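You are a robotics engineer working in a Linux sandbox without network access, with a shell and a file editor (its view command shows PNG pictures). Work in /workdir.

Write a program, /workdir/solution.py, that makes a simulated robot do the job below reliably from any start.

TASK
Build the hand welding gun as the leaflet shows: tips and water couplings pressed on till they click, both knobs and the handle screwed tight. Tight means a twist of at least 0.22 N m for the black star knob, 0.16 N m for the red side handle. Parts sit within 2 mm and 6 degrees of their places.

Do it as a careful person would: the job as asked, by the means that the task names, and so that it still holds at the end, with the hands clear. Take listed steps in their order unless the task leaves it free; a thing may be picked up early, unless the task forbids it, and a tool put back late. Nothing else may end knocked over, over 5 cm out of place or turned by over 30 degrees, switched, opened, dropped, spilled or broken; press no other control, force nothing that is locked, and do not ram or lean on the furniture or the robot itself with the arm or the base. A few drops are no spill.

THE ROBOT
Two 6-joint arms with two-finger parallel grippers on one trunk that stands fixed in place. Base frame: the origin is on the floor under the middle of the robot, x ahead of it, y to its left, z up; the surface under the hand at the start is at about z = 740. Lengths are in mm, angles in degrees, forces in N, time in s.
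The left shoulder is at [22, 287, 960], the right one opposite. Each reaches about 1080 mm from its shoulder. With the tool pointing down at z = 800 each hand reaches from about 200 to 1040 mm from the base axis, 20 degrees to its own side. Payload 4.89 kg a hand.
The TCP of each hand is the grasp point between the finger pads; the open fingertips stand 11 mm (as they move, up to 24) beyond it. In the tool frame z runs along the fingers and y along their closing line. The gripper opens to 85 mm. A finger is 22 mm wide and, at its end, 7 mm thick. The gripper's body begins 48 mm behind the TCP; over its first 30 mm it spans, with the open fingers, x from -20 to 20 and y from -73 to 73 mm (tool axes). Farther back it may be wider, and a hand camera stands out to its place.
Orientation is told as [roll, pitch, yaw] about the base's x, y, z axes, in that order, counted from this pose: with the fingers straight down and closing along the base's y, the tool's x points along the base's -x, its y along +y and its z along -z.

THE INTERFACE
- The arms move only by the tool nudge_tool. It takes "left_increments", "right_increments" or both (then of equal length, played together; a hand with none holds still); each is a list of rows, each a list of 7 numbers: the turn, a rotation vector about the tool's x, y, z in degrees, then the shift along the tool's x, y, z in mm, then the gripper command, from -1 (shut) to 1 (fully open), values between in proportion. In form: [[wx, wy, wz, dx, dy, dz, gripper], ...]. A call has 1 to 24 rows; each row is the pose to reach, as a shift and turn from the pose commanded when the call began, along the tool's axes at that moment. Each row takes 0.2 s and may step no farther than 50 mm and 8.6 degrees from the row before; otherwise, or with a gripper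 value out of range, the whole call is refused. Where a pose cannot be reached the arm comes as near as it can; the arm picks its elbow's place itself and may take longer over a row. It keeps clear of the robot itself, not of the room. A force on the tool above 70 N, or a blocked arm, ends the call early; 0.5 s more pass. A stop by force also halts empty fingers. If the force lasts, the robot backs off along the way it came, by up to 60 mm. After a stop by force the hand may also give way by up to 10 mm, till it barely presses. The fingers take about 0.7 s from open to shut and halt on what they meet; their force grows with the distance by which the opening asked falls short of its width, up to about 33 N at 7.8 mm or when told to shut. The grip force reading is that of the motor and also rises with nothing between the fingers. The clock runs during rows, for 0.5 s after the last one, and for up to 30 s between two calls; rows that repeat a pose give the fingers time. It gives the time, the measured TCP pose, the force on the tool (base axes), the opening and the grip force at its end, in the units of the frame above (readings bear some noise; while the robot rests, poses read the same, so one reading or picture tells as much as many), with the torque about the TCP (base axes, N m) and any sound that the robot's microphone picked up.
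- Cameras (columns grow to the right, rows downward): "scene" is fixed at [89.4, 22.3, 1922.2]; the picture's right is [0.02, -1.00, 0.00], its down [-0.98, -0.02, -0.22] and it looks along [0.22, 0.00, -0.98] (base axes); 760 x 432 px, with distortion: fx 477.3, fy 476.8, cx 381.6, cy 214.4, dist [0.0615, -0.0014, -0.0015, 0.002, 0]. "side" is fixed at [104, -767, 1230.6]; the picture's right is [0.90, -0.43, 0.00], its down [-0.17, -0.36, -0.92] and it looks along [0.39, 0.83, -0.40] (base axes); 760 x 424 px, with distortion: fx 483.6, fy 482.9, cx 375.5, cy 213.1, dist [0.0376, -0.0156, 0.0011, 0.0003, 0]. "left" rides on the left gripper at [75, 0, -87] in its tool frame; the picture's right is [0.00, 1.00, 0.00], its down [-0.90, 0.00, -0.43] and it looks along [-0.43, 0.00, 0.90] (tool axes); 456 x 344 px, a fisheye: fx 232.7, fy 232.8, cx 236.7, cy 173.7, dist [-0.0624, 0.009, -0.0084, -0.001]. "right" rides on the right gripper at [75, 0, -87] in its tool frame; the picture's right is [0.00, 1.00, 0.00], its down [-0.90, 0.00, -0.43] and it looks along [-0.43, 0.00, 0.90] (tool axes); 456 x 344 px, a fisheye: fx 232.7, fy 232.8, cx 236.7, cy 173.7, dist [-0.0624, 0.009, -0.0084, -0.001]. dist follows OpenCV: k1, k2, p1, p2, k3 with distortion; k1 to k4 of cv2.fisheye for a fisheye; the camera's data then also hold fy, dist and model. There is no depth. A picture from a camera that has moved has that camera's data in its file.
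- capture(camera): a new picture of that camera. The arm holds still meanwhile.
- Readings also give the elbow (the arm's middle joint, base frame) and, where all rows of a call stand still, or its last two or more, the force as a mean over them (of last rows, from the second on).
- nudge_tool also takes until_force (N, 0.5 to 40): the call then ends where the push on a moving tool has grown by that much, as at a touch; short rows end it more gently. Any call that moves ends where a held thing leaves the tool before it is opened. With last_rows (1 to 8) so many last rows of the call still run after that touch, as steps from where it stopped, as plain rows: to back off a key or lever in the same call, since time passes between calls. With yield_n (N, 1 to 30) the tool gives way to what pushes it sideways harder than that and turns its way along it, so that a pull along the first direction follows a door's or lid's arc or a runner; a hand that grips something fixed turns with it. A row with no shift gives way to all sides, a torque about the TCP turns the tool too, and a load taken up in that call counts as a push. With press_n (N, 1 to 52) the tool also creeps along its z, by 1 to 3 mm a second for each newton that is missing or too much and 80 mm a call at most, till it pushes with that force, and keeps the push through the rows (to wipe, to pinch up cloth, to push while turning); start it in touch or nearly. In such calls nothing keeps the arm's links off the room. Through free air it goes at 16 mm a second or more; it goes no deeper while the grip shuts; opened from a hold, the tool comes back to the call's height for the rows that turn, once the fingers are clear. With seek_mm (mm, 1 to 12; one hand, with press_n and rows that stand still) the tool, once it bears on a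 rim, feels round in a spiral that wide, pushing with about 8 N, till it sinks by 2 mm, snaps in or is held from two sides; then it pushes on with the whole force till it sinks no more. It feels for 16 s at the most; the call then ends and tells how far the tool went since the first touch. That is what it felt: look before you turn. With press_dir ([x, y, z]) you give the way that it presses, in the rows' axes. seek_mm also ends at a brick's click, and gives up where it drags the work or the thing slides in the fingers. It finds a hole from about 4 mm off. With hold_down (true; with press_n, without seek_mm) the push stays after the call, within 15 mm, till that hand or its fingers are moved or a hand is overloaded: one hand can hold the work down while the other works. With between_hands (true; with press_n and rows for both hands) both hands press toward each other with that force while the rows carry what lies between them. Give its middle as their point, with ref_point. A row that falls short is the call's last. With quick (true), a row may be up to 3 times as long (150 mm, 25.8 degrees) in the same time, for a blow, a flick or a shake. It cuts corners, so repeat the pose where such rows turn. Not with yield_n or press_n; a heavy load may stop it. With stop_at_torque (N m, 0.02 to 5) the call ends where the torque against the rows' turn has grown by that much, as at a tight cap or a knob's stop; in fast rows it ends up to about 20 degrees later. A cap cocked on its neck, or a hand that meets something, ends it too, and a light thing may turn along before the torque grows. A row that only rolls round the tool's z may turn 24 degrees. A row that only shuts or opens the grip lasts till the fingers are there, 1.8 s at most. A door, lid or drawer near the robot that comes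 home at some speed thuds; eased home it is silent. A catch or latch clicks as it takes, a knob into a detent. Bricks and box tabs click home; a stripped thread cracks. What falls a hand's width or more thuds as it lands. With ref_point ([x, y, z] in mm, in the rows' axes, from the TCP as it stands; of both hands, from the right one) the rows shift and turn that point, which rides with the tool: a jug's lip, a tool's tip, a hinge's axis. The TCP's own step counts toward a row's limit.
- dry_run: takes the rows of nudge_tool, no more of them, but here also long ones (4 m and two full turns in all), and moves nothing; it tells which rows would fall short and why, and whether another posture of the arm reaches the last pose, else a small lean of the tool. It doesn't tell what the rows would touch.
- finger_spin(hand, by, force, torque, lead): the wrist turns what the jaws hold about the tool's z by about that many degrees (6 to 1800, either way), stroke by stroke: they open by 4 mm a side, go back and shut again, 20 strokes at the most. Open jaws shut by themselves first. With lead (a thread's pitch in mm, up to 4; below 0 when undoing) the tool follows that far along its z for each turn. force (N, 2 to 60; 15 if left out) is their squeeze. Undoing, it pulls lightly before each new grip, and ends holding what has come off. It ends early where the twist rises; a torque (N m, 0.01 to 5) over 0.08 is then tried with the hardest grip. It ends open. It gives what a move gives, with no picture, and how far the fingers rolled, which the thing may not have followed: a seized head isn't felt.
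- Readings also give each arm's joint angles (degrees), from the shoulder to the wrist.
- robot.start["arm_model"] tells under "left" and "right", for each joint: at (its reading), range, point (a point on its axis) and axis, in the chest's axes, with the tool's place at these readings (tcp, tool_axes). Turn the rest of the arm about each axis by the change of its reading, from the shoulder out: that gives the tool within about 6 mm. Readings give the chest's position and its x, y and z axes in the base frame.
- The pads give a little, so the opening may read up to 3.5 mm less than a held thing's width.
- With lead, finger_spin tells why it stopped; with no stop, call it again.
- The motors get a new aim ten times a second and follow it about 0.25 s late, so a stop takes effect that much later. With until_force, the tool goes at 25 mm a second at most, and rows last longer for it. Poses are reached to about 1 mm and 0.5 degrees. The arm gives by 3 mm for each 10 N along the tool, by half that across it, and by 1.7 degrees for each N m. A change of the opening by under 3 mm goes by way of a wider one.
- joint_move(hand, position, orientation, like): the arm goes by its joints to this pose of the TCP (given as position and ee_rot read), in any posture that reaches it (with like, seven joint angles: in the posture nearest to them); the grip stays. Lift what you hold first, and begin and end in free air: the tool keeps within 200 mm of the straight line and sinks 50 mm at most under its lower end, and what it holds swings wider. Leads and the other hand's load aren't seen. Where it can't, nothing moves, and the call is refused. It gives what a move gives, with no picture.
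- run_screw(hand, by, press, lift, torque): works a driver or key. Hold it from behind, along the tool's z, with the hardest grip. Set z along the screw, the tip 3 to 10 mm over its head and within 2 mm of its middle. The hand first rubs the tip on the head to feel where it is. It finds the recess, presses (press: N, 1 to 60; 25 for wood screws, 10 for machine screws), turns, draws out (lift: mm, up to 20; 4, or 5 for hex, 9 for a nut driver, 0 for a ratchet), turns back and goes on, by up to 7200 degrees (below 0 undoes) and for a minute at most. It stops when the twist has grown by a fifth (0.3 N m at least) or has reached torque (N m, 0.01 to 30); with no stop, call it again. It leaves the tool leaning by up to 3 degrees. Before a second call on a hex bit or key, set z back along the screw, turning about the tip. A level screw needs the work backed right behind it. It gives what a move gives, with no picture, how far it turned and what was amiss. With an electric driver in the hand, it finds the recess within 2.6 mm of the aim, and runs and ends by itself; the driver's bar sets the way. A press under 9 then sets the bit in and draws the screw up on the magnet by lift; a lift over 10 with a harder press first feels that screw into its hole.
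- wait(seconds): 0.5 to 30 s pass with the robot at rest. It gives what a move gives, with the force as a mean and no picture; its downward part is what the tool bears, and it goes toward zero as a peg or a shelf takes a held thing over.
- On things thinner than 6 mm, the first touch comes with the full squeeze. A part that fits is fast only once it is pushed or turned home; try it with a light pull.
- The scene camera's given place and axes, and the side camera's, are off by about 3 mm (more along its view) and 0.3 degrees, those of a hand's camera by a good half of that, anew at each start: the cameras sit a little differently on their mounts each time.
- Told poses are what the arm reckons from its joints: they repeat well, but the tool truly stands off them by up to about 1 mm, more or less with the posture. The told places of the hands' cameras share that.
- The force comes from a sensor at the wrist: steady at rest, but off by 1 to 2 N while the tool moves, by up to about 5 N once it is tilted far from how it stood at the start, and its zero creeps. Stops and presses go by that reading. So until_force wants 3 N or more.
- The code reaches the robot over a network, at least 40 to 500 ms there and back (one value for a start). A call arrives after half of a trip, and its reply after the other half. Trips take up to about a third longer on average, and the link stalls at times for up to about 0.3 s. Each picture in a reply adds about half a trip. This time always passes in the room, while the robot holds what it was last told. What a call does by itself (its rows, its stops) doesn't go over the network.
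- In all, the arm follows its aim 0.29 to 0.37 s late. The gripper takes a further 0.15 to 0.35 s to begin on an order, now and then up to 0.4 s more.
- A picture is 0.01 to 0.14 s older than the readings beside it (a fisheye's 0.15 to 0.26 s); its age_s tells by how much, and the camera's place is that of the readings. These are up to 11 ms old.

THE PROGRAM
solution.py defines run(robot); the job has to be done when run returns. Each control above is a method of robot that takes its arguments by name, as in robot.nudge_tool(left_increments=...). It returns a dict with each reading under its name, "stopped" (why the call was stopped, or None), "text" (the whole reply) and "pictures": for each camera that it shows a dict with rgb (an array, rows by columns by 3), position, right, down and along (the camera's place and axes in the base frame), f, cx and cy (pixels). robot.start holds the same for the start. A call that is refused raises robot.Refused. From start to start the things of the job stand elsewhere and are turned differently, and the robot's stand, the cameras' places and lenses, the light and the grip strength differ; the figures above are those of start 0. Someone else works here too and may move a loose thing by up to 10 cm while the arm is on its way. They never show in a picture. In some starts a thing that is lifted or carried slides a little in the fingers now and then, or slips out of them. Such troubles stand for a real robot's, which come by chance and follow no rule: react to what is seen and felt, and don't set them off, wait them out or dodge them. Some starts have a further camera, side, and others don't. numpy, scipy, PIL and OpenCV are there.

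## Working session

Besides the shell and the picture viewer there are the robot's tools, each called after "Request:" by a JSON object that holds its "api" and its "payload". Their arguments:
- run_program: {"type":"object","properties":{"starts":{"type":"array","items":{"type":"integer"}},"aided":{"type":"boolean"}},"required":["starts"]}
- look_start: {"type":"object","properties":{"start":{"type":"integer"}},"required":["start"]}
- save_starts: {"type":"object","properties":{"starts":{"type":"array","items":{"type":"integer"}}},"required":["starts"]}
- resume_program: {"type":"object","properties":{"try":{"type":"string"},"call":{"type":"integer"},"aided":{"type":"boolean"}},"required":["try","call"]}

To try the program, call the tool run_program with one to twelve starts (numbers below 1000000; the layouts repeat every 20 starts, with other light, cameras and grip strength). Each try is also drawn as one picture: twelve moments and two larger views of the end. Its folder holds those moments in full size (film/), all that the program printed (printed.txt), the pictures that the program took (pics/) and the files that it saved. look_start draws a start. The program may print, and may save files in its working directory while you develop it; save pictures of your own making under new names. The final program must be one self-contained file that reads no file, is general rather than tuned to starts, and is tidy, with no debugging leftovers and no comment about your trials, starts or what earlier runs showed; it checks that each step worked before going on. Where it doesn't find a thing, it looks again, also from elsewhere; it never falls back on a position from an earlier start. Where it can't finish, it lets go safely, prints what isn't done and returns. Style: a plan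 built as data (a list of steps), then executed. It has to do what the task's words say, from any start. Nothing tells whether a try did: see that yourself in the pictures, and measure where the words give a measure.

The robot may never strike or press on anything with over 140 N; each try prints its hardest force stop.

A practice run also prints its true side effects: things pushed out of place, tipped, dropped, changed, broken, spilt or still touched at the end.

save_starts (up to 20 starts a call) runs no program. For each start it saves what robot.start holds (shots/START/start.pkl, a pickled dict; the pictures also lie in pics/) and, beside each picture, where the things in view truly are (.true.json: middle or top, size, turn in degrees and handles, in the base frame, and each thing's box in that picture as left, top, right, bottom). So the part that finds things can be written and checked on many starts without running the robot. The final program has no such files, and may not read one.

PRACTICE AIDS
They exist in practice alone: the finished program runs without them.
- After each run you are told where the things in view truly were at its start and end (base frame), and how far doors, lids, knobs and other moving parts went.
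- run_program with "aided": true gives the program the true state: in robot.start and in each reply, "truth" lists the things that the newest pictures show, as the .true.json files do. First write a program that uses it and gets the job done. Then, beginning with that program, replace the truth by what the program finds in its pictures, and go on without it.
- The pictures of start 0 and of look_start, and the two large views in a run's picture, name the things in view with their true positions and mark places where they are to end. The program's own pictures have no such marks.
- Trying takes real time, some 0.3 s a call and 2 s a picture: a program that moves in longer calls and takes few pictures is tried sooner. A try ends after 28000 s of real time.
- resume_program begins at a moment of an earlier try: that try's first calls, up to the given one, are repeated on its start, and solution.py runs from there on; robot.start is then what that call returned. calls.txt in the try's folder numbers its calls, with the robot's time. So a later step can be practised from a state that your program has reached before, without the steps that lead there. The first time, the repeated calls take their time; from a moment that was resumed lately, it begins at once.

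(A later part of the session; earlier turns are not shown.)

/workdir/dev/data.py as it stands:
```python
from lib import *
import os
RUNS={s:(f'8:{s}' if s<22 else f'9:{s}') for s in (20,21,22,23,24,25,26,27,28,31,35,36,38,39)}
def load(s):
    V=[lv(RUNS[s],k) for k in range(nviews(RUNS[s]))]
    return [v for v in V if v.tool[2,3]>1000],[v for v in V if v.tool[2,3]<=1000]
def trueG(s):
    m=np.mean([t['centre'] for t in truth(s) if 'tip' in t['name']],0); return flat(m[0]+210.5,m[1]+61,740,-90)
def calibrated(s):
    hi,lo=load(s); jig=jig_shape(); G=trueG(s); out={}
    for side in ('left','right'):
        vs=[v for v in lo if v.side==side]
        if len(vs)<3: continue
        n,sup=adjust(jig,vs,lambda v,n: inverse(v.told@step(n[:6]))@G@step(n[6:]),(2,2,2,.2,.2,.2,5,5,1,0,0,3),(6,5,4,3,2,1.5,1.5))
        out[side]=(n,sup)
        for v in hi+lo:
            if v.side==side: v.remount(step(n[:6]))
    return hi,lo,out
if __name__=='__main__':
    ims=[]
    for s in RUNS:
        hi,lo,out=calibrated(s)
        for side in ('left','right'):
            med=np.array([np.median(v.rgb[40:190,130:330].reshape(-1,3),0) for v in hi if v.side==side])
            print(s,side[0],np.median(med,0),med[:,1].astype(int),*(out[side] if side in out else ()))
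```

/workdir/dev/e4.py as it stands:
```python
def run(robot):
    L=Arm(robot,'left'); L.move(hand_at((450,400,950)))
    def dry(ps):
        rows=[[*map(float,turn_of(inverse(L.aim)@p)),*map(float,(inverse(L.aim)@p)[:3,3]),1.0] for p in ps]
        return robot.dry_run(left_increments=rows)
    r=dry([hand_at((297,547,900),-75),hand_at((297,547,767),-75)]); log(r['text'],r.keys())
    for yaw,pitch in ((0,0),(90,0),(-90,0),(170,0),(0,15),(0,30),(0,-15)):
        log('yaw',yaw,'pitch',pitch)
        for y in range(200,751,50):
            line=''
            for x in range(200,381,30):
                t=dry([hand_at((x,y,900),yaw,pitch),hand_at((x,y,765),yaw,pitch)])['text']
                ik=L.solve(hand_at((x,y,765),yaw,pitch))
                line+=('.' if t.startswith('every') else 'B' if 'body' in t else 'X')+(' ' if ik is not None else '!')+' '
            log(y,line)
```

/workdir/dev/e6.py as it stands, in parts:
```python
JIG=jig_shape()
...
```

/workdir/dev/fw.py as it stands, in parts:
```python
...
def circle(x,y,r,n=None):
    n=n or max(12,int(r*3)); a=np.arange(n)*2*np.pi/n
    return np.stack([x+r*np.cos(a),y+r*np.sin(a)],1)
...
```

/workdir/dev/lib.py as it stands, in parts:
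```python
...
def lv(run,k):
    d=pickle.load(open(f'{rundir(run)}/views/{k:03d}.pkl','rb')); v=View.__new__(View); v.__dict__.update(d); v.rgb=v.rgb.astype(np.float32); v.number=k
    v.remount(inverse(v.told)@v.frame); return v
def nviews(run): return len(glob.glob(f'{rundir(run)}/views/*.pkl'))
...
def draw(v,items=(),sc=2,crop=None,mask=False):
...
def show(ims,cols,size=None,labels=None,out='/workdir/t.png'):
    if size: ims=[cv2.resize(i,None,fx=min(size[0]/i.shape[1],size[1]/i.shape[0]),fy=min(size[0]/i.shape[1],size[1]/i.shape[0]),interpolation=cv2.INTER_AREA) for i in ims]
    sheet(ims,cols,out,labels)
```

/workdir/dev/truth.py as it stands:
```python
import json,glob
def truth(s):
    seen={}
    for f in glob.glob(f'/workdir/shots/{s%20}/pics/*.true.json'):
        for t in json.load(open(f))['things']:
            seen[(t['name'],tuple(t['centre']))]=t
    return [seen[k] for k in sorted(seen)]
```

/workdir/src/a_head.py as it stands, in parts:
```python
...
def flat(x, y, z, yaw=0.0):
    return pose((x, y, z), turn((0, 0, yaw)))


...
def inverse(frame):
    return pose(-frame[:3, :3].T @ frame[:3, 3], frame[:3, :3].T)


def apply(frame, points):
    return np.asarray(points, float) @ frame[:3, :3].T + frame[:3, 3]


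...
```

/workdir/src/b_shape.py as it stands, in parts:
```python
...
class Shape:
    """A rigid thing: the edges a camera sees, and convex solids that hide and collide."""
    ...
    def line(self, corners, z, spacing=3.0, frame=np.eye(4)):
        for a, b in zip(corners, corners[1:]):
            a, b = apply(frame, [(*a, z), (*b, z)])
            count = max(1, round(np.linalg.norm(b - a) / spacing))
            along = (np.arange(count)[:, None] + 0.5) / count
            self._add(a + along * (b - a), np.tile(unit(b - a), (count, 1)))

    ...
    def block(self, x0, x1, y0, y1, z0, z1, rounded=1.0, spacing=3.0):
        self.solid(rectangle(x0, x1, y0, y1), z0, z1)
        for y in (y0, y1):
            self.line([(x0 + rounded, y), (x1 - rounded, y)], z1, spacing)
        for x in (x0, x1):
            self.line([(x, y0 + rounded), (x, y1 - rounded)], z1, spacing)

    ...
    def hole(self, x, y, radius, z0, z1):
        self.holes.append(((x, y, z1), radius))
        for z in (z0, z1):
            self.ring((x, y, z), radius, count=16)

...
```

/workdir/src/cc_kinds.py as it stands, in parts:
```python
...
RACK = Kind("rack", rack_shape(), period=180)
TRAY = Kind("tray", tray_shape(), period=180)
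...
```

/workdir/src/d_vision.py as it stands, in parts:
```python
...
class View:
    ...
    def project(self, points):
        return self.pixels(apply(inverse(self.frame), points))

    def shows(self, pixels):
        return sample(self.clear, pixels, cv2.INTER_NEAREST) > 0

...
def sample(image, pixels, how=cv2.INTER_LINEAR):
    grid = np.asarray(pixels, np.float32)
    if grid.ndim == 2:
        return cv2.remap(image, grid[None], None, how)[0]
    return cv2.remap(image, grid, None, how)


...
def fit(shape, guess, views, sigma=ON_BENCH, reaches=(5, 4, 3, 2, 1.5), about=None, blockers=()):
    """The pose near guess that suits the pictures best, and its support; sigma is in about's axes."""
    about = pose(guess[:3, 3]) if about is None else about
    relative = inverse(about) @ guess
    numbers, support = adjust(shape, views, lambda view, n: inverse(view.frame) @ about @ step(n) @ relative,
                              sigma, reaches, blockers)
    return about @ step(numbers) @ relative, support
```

View /workdir/t.png

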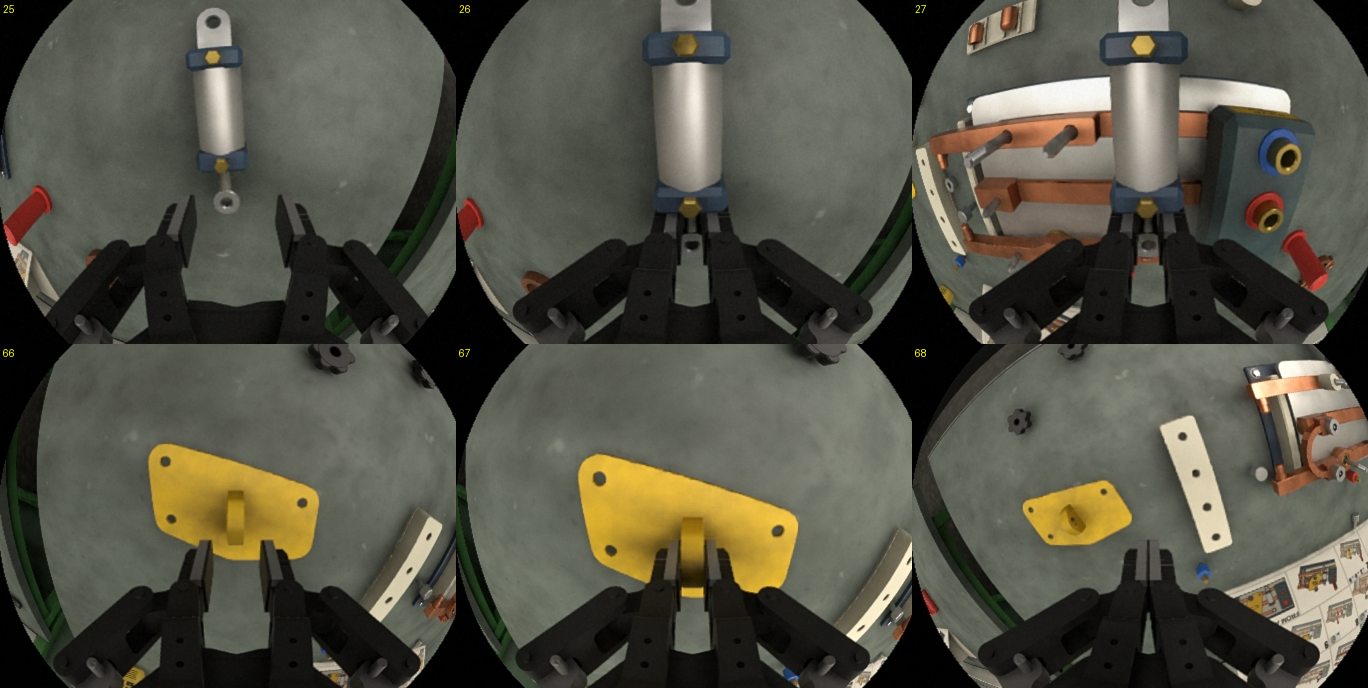

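```bash
cd /workdir/dev; cat > t6.py <<'E'
from lib import *
ims=[cv2.imread(glob.glob(f'/workdir/shots/{s}/pics/*scene.png')[0])[:300,:,::-1].copy() for s in range(20)]
show(ims,4,size=(480,200),labels=list(range(20)))
d=pickle.load(open('/workdir/shots/0/start.pkl','rb'))
m=d['arm_model']['left']
for k in m: print(k,np.array(m[k]).round(1).tolist() if k!='note' else m[k])
E
python3 t6.py
```

```text
at [16.2, 7.9, 0.0, 94.3, 102.1, 90.0, 16.2]
range [[-170.0, 170.0], [-95.0, 112.0], [0.0, 0.0], [2.0, 164.0], [-66.0, 273.0], [-170.0, 170.0], [-175.0, 175.0]]
point [[60.0, 420.0, 0.0], [21.5, 287.5, 0.0], [21.5, 287.5, 0.0], [113.9, 397.1, 421.0], [482.0, 290.2, 338.6], [446.6, 168.3, 338.6], [542.6, 140.4, 238.6]]
axis [[0.0, 0.0, -1.0], [0.3, 1.0, 0.0], [0.0, 0.0, 0.0], [0.3, 1.0, 0.0], [-0.3, -1.0, 0.0], [1.0, -0.3, -0.0], [0.0, 0.0, 1.0]]Traceback (most recent call last):
  File "/workdir/dev/t6.py", line 6, in <module>
    for k in m: print(k,np.array(m[k]).round(1).tolist() if k!='note' else m[k])
                        ~~~~~~~~~~~~~~~~~~~~^^^
numpy._core._exceptions._UFuncOutputCastingError: Cannot cast ufunc 'multiply' output from dtype('float64') to dtype('bool') with casting rule 'same_kind'
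```

View /workdir/t.png

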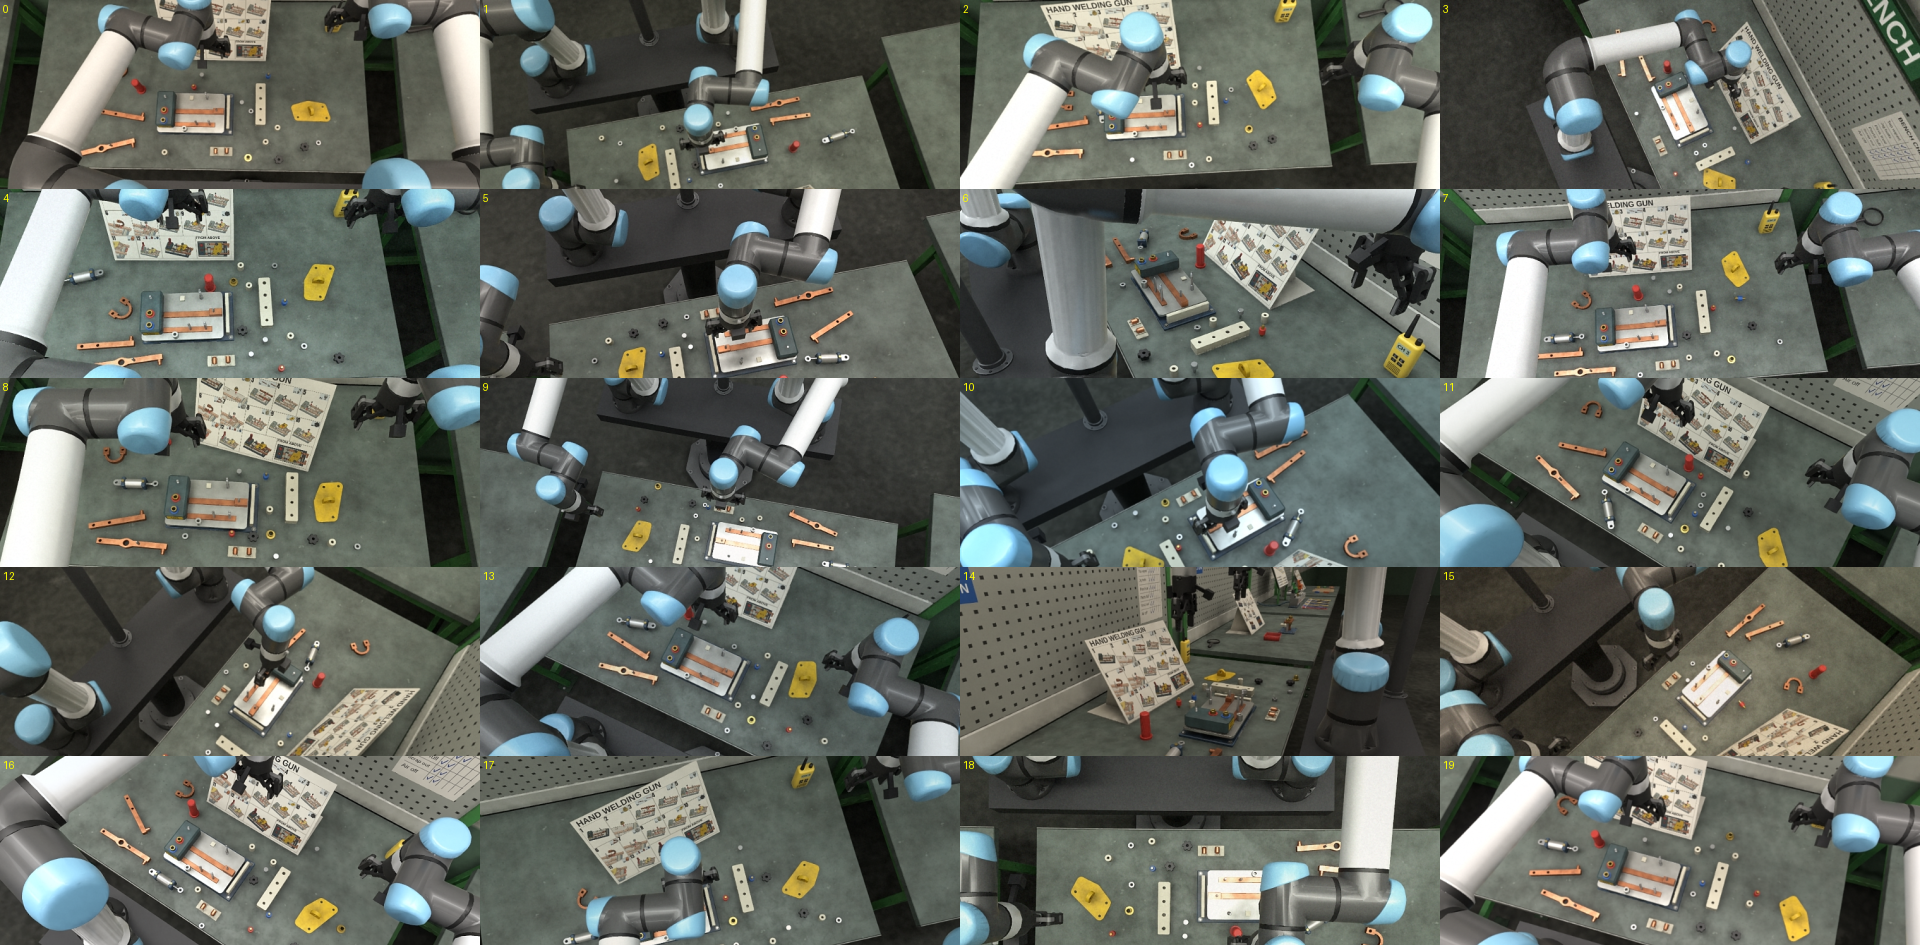

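```bash
cd /workdir/dev; cat > t7.py <<'E'
from data import *
G=trueG(0)
V=[lv(10,k) for k in range(12,nviews(10))]
rack=flat(481,-45,740,0); tray=flat(285,109,740,0)
ims=[]
for sh,P,n in ((RACK.shape,rack,4),(TRAY.shape,tray,4)):
    c=P[:3,3]+(0,0,15)
    vs=sorted([v for v in V if v.shows(v.project(c+np.array([[0,0,0],[20,30,0],[-20,-30,0]]))).all()],key=lambda v:np.linalg.norm(v.eye-c))[:12:3]
    for v in vs: ims.append(draw(v,[(sh,P)],sc=4,crop=14)); print(v.number,v.eye)
show(ims,4,size=(450,400))
E
python3 t7.py
```

```text
45 [454.42 -81.21 857.98]
35 [408.7   31.56 929.08]
68 [ 378.11  -70.69 1019.89]
28 [351.38 253.06 918.98]
52 [250.29 -65.14 912.98]
23 [386.26 204.7  971.78]
60 [386.26 230.3  967.88]
29 [351.5  253.75 977.58]
```

View /workdir/t.png

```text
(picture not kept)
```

```bash
cd /workdir/dev; cat > t8.py <<'E'
from data import *
V=[lv(10,k) for k in range(12,nviews(10))]
def score(sh,P,c):
    vs=sorted([v for v in V if v.shows(v.project(c+np.array([[0,0,0],[20,30,0],[-20,-30,0]]))).all()],key=lambda v:np.linalg.norm(v.eye-c))[:16]
    Q,s=fit(sh,P,vs,(3,3,3,0,0,2),(4,3,2,1.5)); return s,Q[:3,3]
for a,b in ((17,44),(18,45),(18,46),(19,46),(18,47),(17,46)):
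    s=Shape('cream'); s.block(-a,a,-b,b,0,8,rounded=3); print(a,b,*score(s,flat(285,109,740),np.array([285,109,750])))
for a,b in ((88,20),(90,20),(89,20),(88,21),(87,20)):
    s=Shape('cream'); s.block(-a,a,-b,b,0,24,rounded=4)
    for x in (-66,-22,22,66): s.hole(x,0,5,10,24)
    print(a,b,*score(s,flat(481,-45,740),np.array([481,-45,760])))
hi,lo,out=calibrated(20); G=trueG(20)
show([draw(v,[(JIG.shape,G)]+[],sc=2) for v in lo[:6:2]],3,size=(620,470))
import itertools
im=cv2.imread('/workdir/t.png')[:,:,::-1]
ims=[]
for v in lo[:6:2]+lo[6:12:2]:
    i=draw(v,sc=2)
    for z in (0,13):
        for p in v.project(apply(G,[(x,y,z) for x in np.linspace(-207,100,40) for y in (-143,35)]+[(x,y,z) for x in (-207,100) for y in np.linspace(-143,35,30)])): cv2.circle(i,tuple((p*2+.5).round().astype(int)),1,(0,255,0) if z else (255,0,0),-1)
    ims.append(i)
show(ims,3,size=(640,480))
E
python3 t8.py; grep -n -B1 -A3 dry_run e1.py e2.py e4.py | head -30; grep -rh -i -m2 'row 1' ../runs/00[2457]*/printed.txt ../runs/00[2457]*/log.txt 2>/dev/null | cut -c1-400 | head
```

```text
17 44 0.5956808406309596 [286.71 110.85 739.26]
18 45 0.7863124963731579 [285.61 110.36 738.52]
18 46 0.7119152884128175 [285.55 109.7  738.38]
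19 46 0.6209946634547566 [284.98 109.71 738.41]
18 47 0.6987231445176368 [285.57 108.43 738.46]
17 46 0.5876893335926892 [286.54 109.69 738.55]
88 20 0.8018995737418483 [480.3  -44.84 742.98]
90 20 0.7573680069798776 [480.11 -44.84 742.99]
89 20 0.7812885215802295 [480.12 -44.84 742.99]
88 21 0.7350426858723951 [480.46 -45.62 742.67]
87 20 0.8044929880527959 [480.18 -44.83 743.04]
e1.py-14-    for k in range(5): L.move(T)
e1.py:15:    r=robot.dry_run(left_increments=[[0,0,0,350,-300,0,1]]); log(r['text'],r.keys())
e1.py:16:    r=robot.dry_run(left_increments=[[0,0,0,50,0,0,1]]); log(r['text'],r.keys())
e1.py-17-    for w in (85,40,20,0):
e1.py-18-        log('opening',w); L.move(hand_at((600,100,775)),w); L.grip(w); L.look()
e1.py-19-        L.move(hand_at((600,100,745)),stride=2,until_force=4)
--
e4.py-4-        rows=[[*map(float,turn_of(inverse(L.aim)@p)),*map(float,(inverse(L.aim)@p)[:3,3]),1.0] for p in ps]
e4.py:5:        return robot.dry_run(left_increments=rows)
e4.py-6-    r=dry([hand_at((297,547,900),-75),hand_at((297,547,767),-75)]); log(r['text'],r.keys())
e4.py-7-    for yaw,pitch in ((0,0),(90,0),(-90,0),(170,0),(0,15),(0,30),(0,-15)):
e4.py-8-        log('yaw',yaw,'pitch',pitch)
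  #25 t=34.4 l p=[600.1 100.7 750.5] r=[0.0, 0.1, -0.1] F=[ 0.  -0.4  0.5] T=[ 0.06 -0.01  0.01] w=85.1 g=0.1 stopped in row 14 (left hand): the force on the tool changed by as much as was asked; the commanded pose now lies on the row's line, as far along as the tool got
```

View /workdir/t.png

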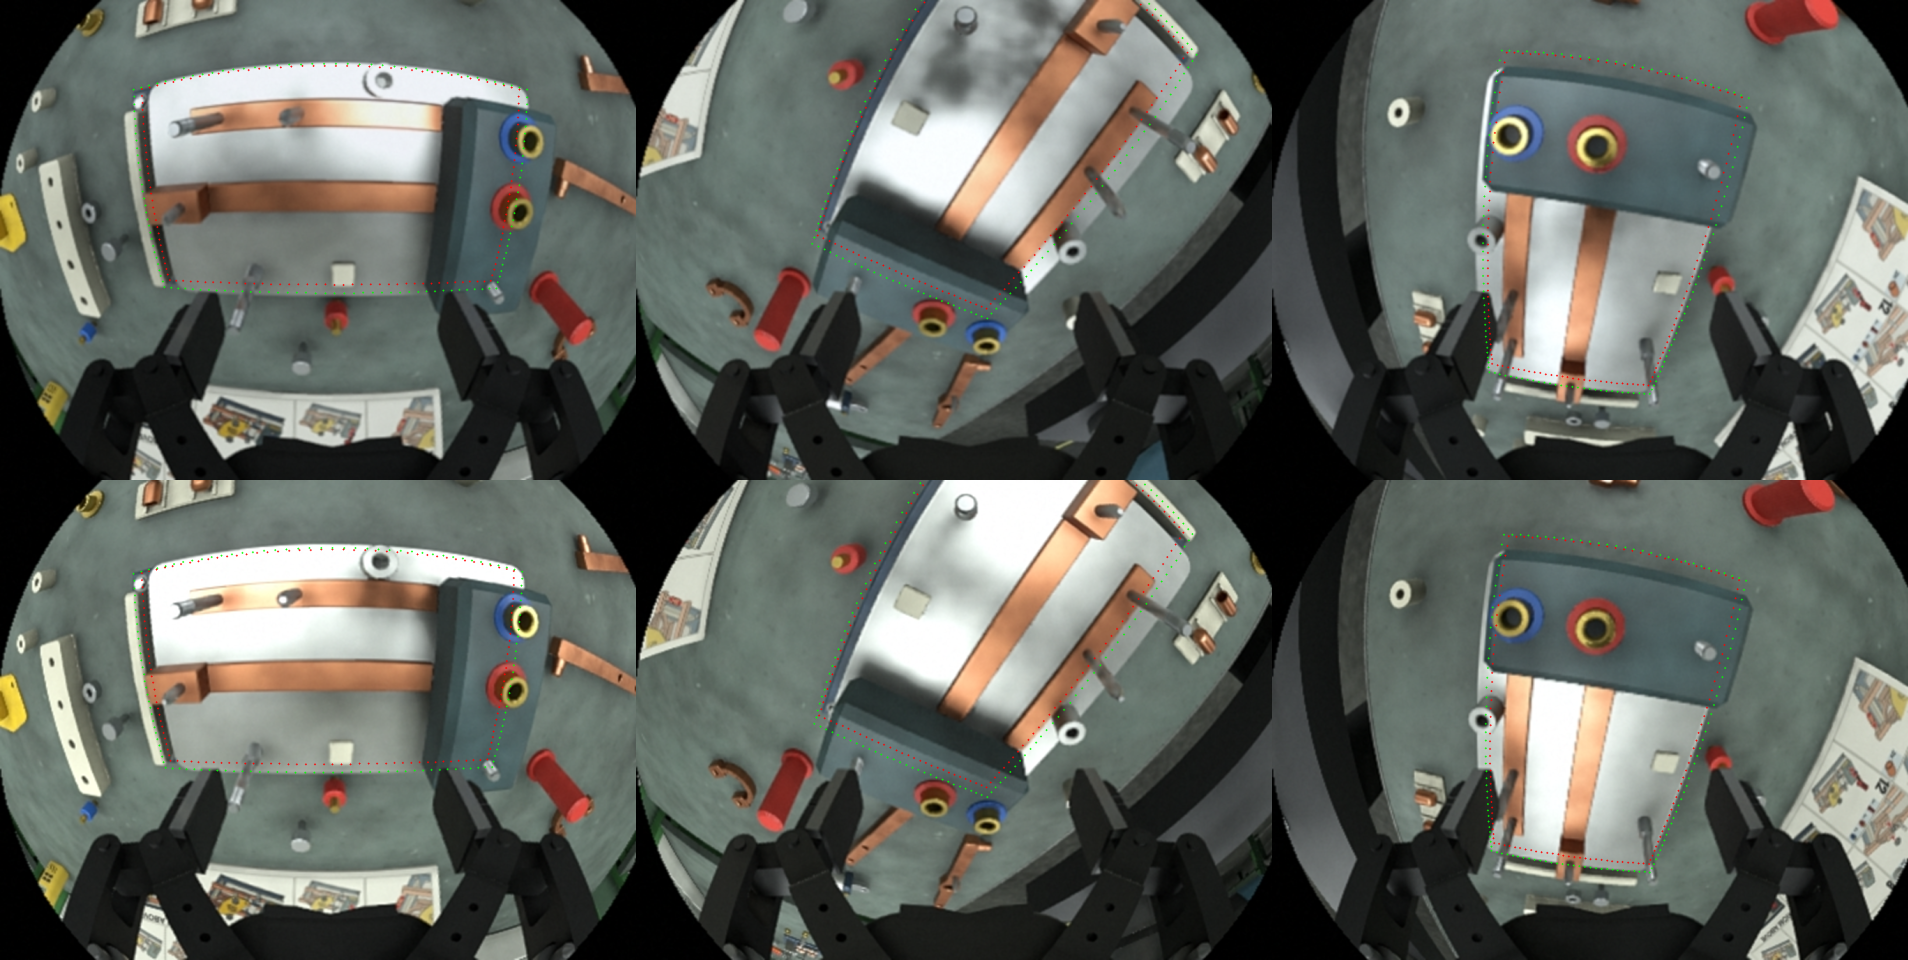

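```bash
cd /workdir/dev; cat > t9.py <<'E'
from data import *
hi,lo,out=calibrated(20); G=trueG(20)
V=[lv(10,k) for k in range(12,nviews(10))]
def ortho(v,z):
    xs,ys=np.meshgrid(np.arange(-230,140,.6),np.arange(60,-180,-.6))
    im=np.clip(sample(v.rgb,v.project(apply(G,np.dstack([xs,ys,np.full_like(xs,z)]))))*1.4,0,255).astype(np.uint8)
    for x in range(-220,140,20): cv2.line(im,(round((x+230)/.6),0),(round((x+230)/.6),400),(0,255,0) if x%100 else (255,255,0),1)
    for y in range(-180,60,20): cv2.line(im,(0,round((60-y)/.6)),(700,round((60-y)/.6)),(0,255,0) if y%100 else (255,255,0),1)
    return cv2.addWeighted(im,.3,np.clip(sample(v.rgb,v.project(apply(G,np.dstack([xs,ys,np.full_like(xs,z)]))))*1.4,0,255).astype(np.uint8),.7,0)
def near(vs,p): return min(vs,key=lambda v:np.linalg.norm(apply(inverse(G),v.eye)[:2]-p))
sel=[near(hi,(-350,-60)),near(hi,(-60,200)),near(hi,(-60,-260)),near(hi,(180,-60)),lv(10,45),lv(10,52)]
for v in sel: print(apply(inverse(G),v.eye))
show([ortho(v,12) for v in sel],3)
E
python3 t9.py; grep -A1 -m3 -i 'dry\|would' ../runs/002*/log.txt ../runs/007*/log.txt ../runs/004*/log.txt | cut -c1-500 | head -12
```

```text
[-330.26  -71.92  389.55]
[-81.25 247.38 389.85]
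[ -80.66 -242.82  389.95]
[170.62 -69.27 384.01]
[251.21 -41.08 117.98]
[ 235.14 -245.21  172.98]
../runs/007_start0/log.txt:left hand would fall short: row 2 (row 2: the arm would meet the robot's body; short by 19.0 mm and 0.0 degrees; no clear posture reaches the last pose from here; it does with the tool turned by [-4.0, 14.0, 0.0] degrees about the base axes) dict_keys(['stopped', 'text', 'left hand would fall short', 'truth', 'pictures'])
../runs/007_start0/log.txt-yaw 0 pitch 0grep: ../runs/002*/log.txt: No such file or directory
```

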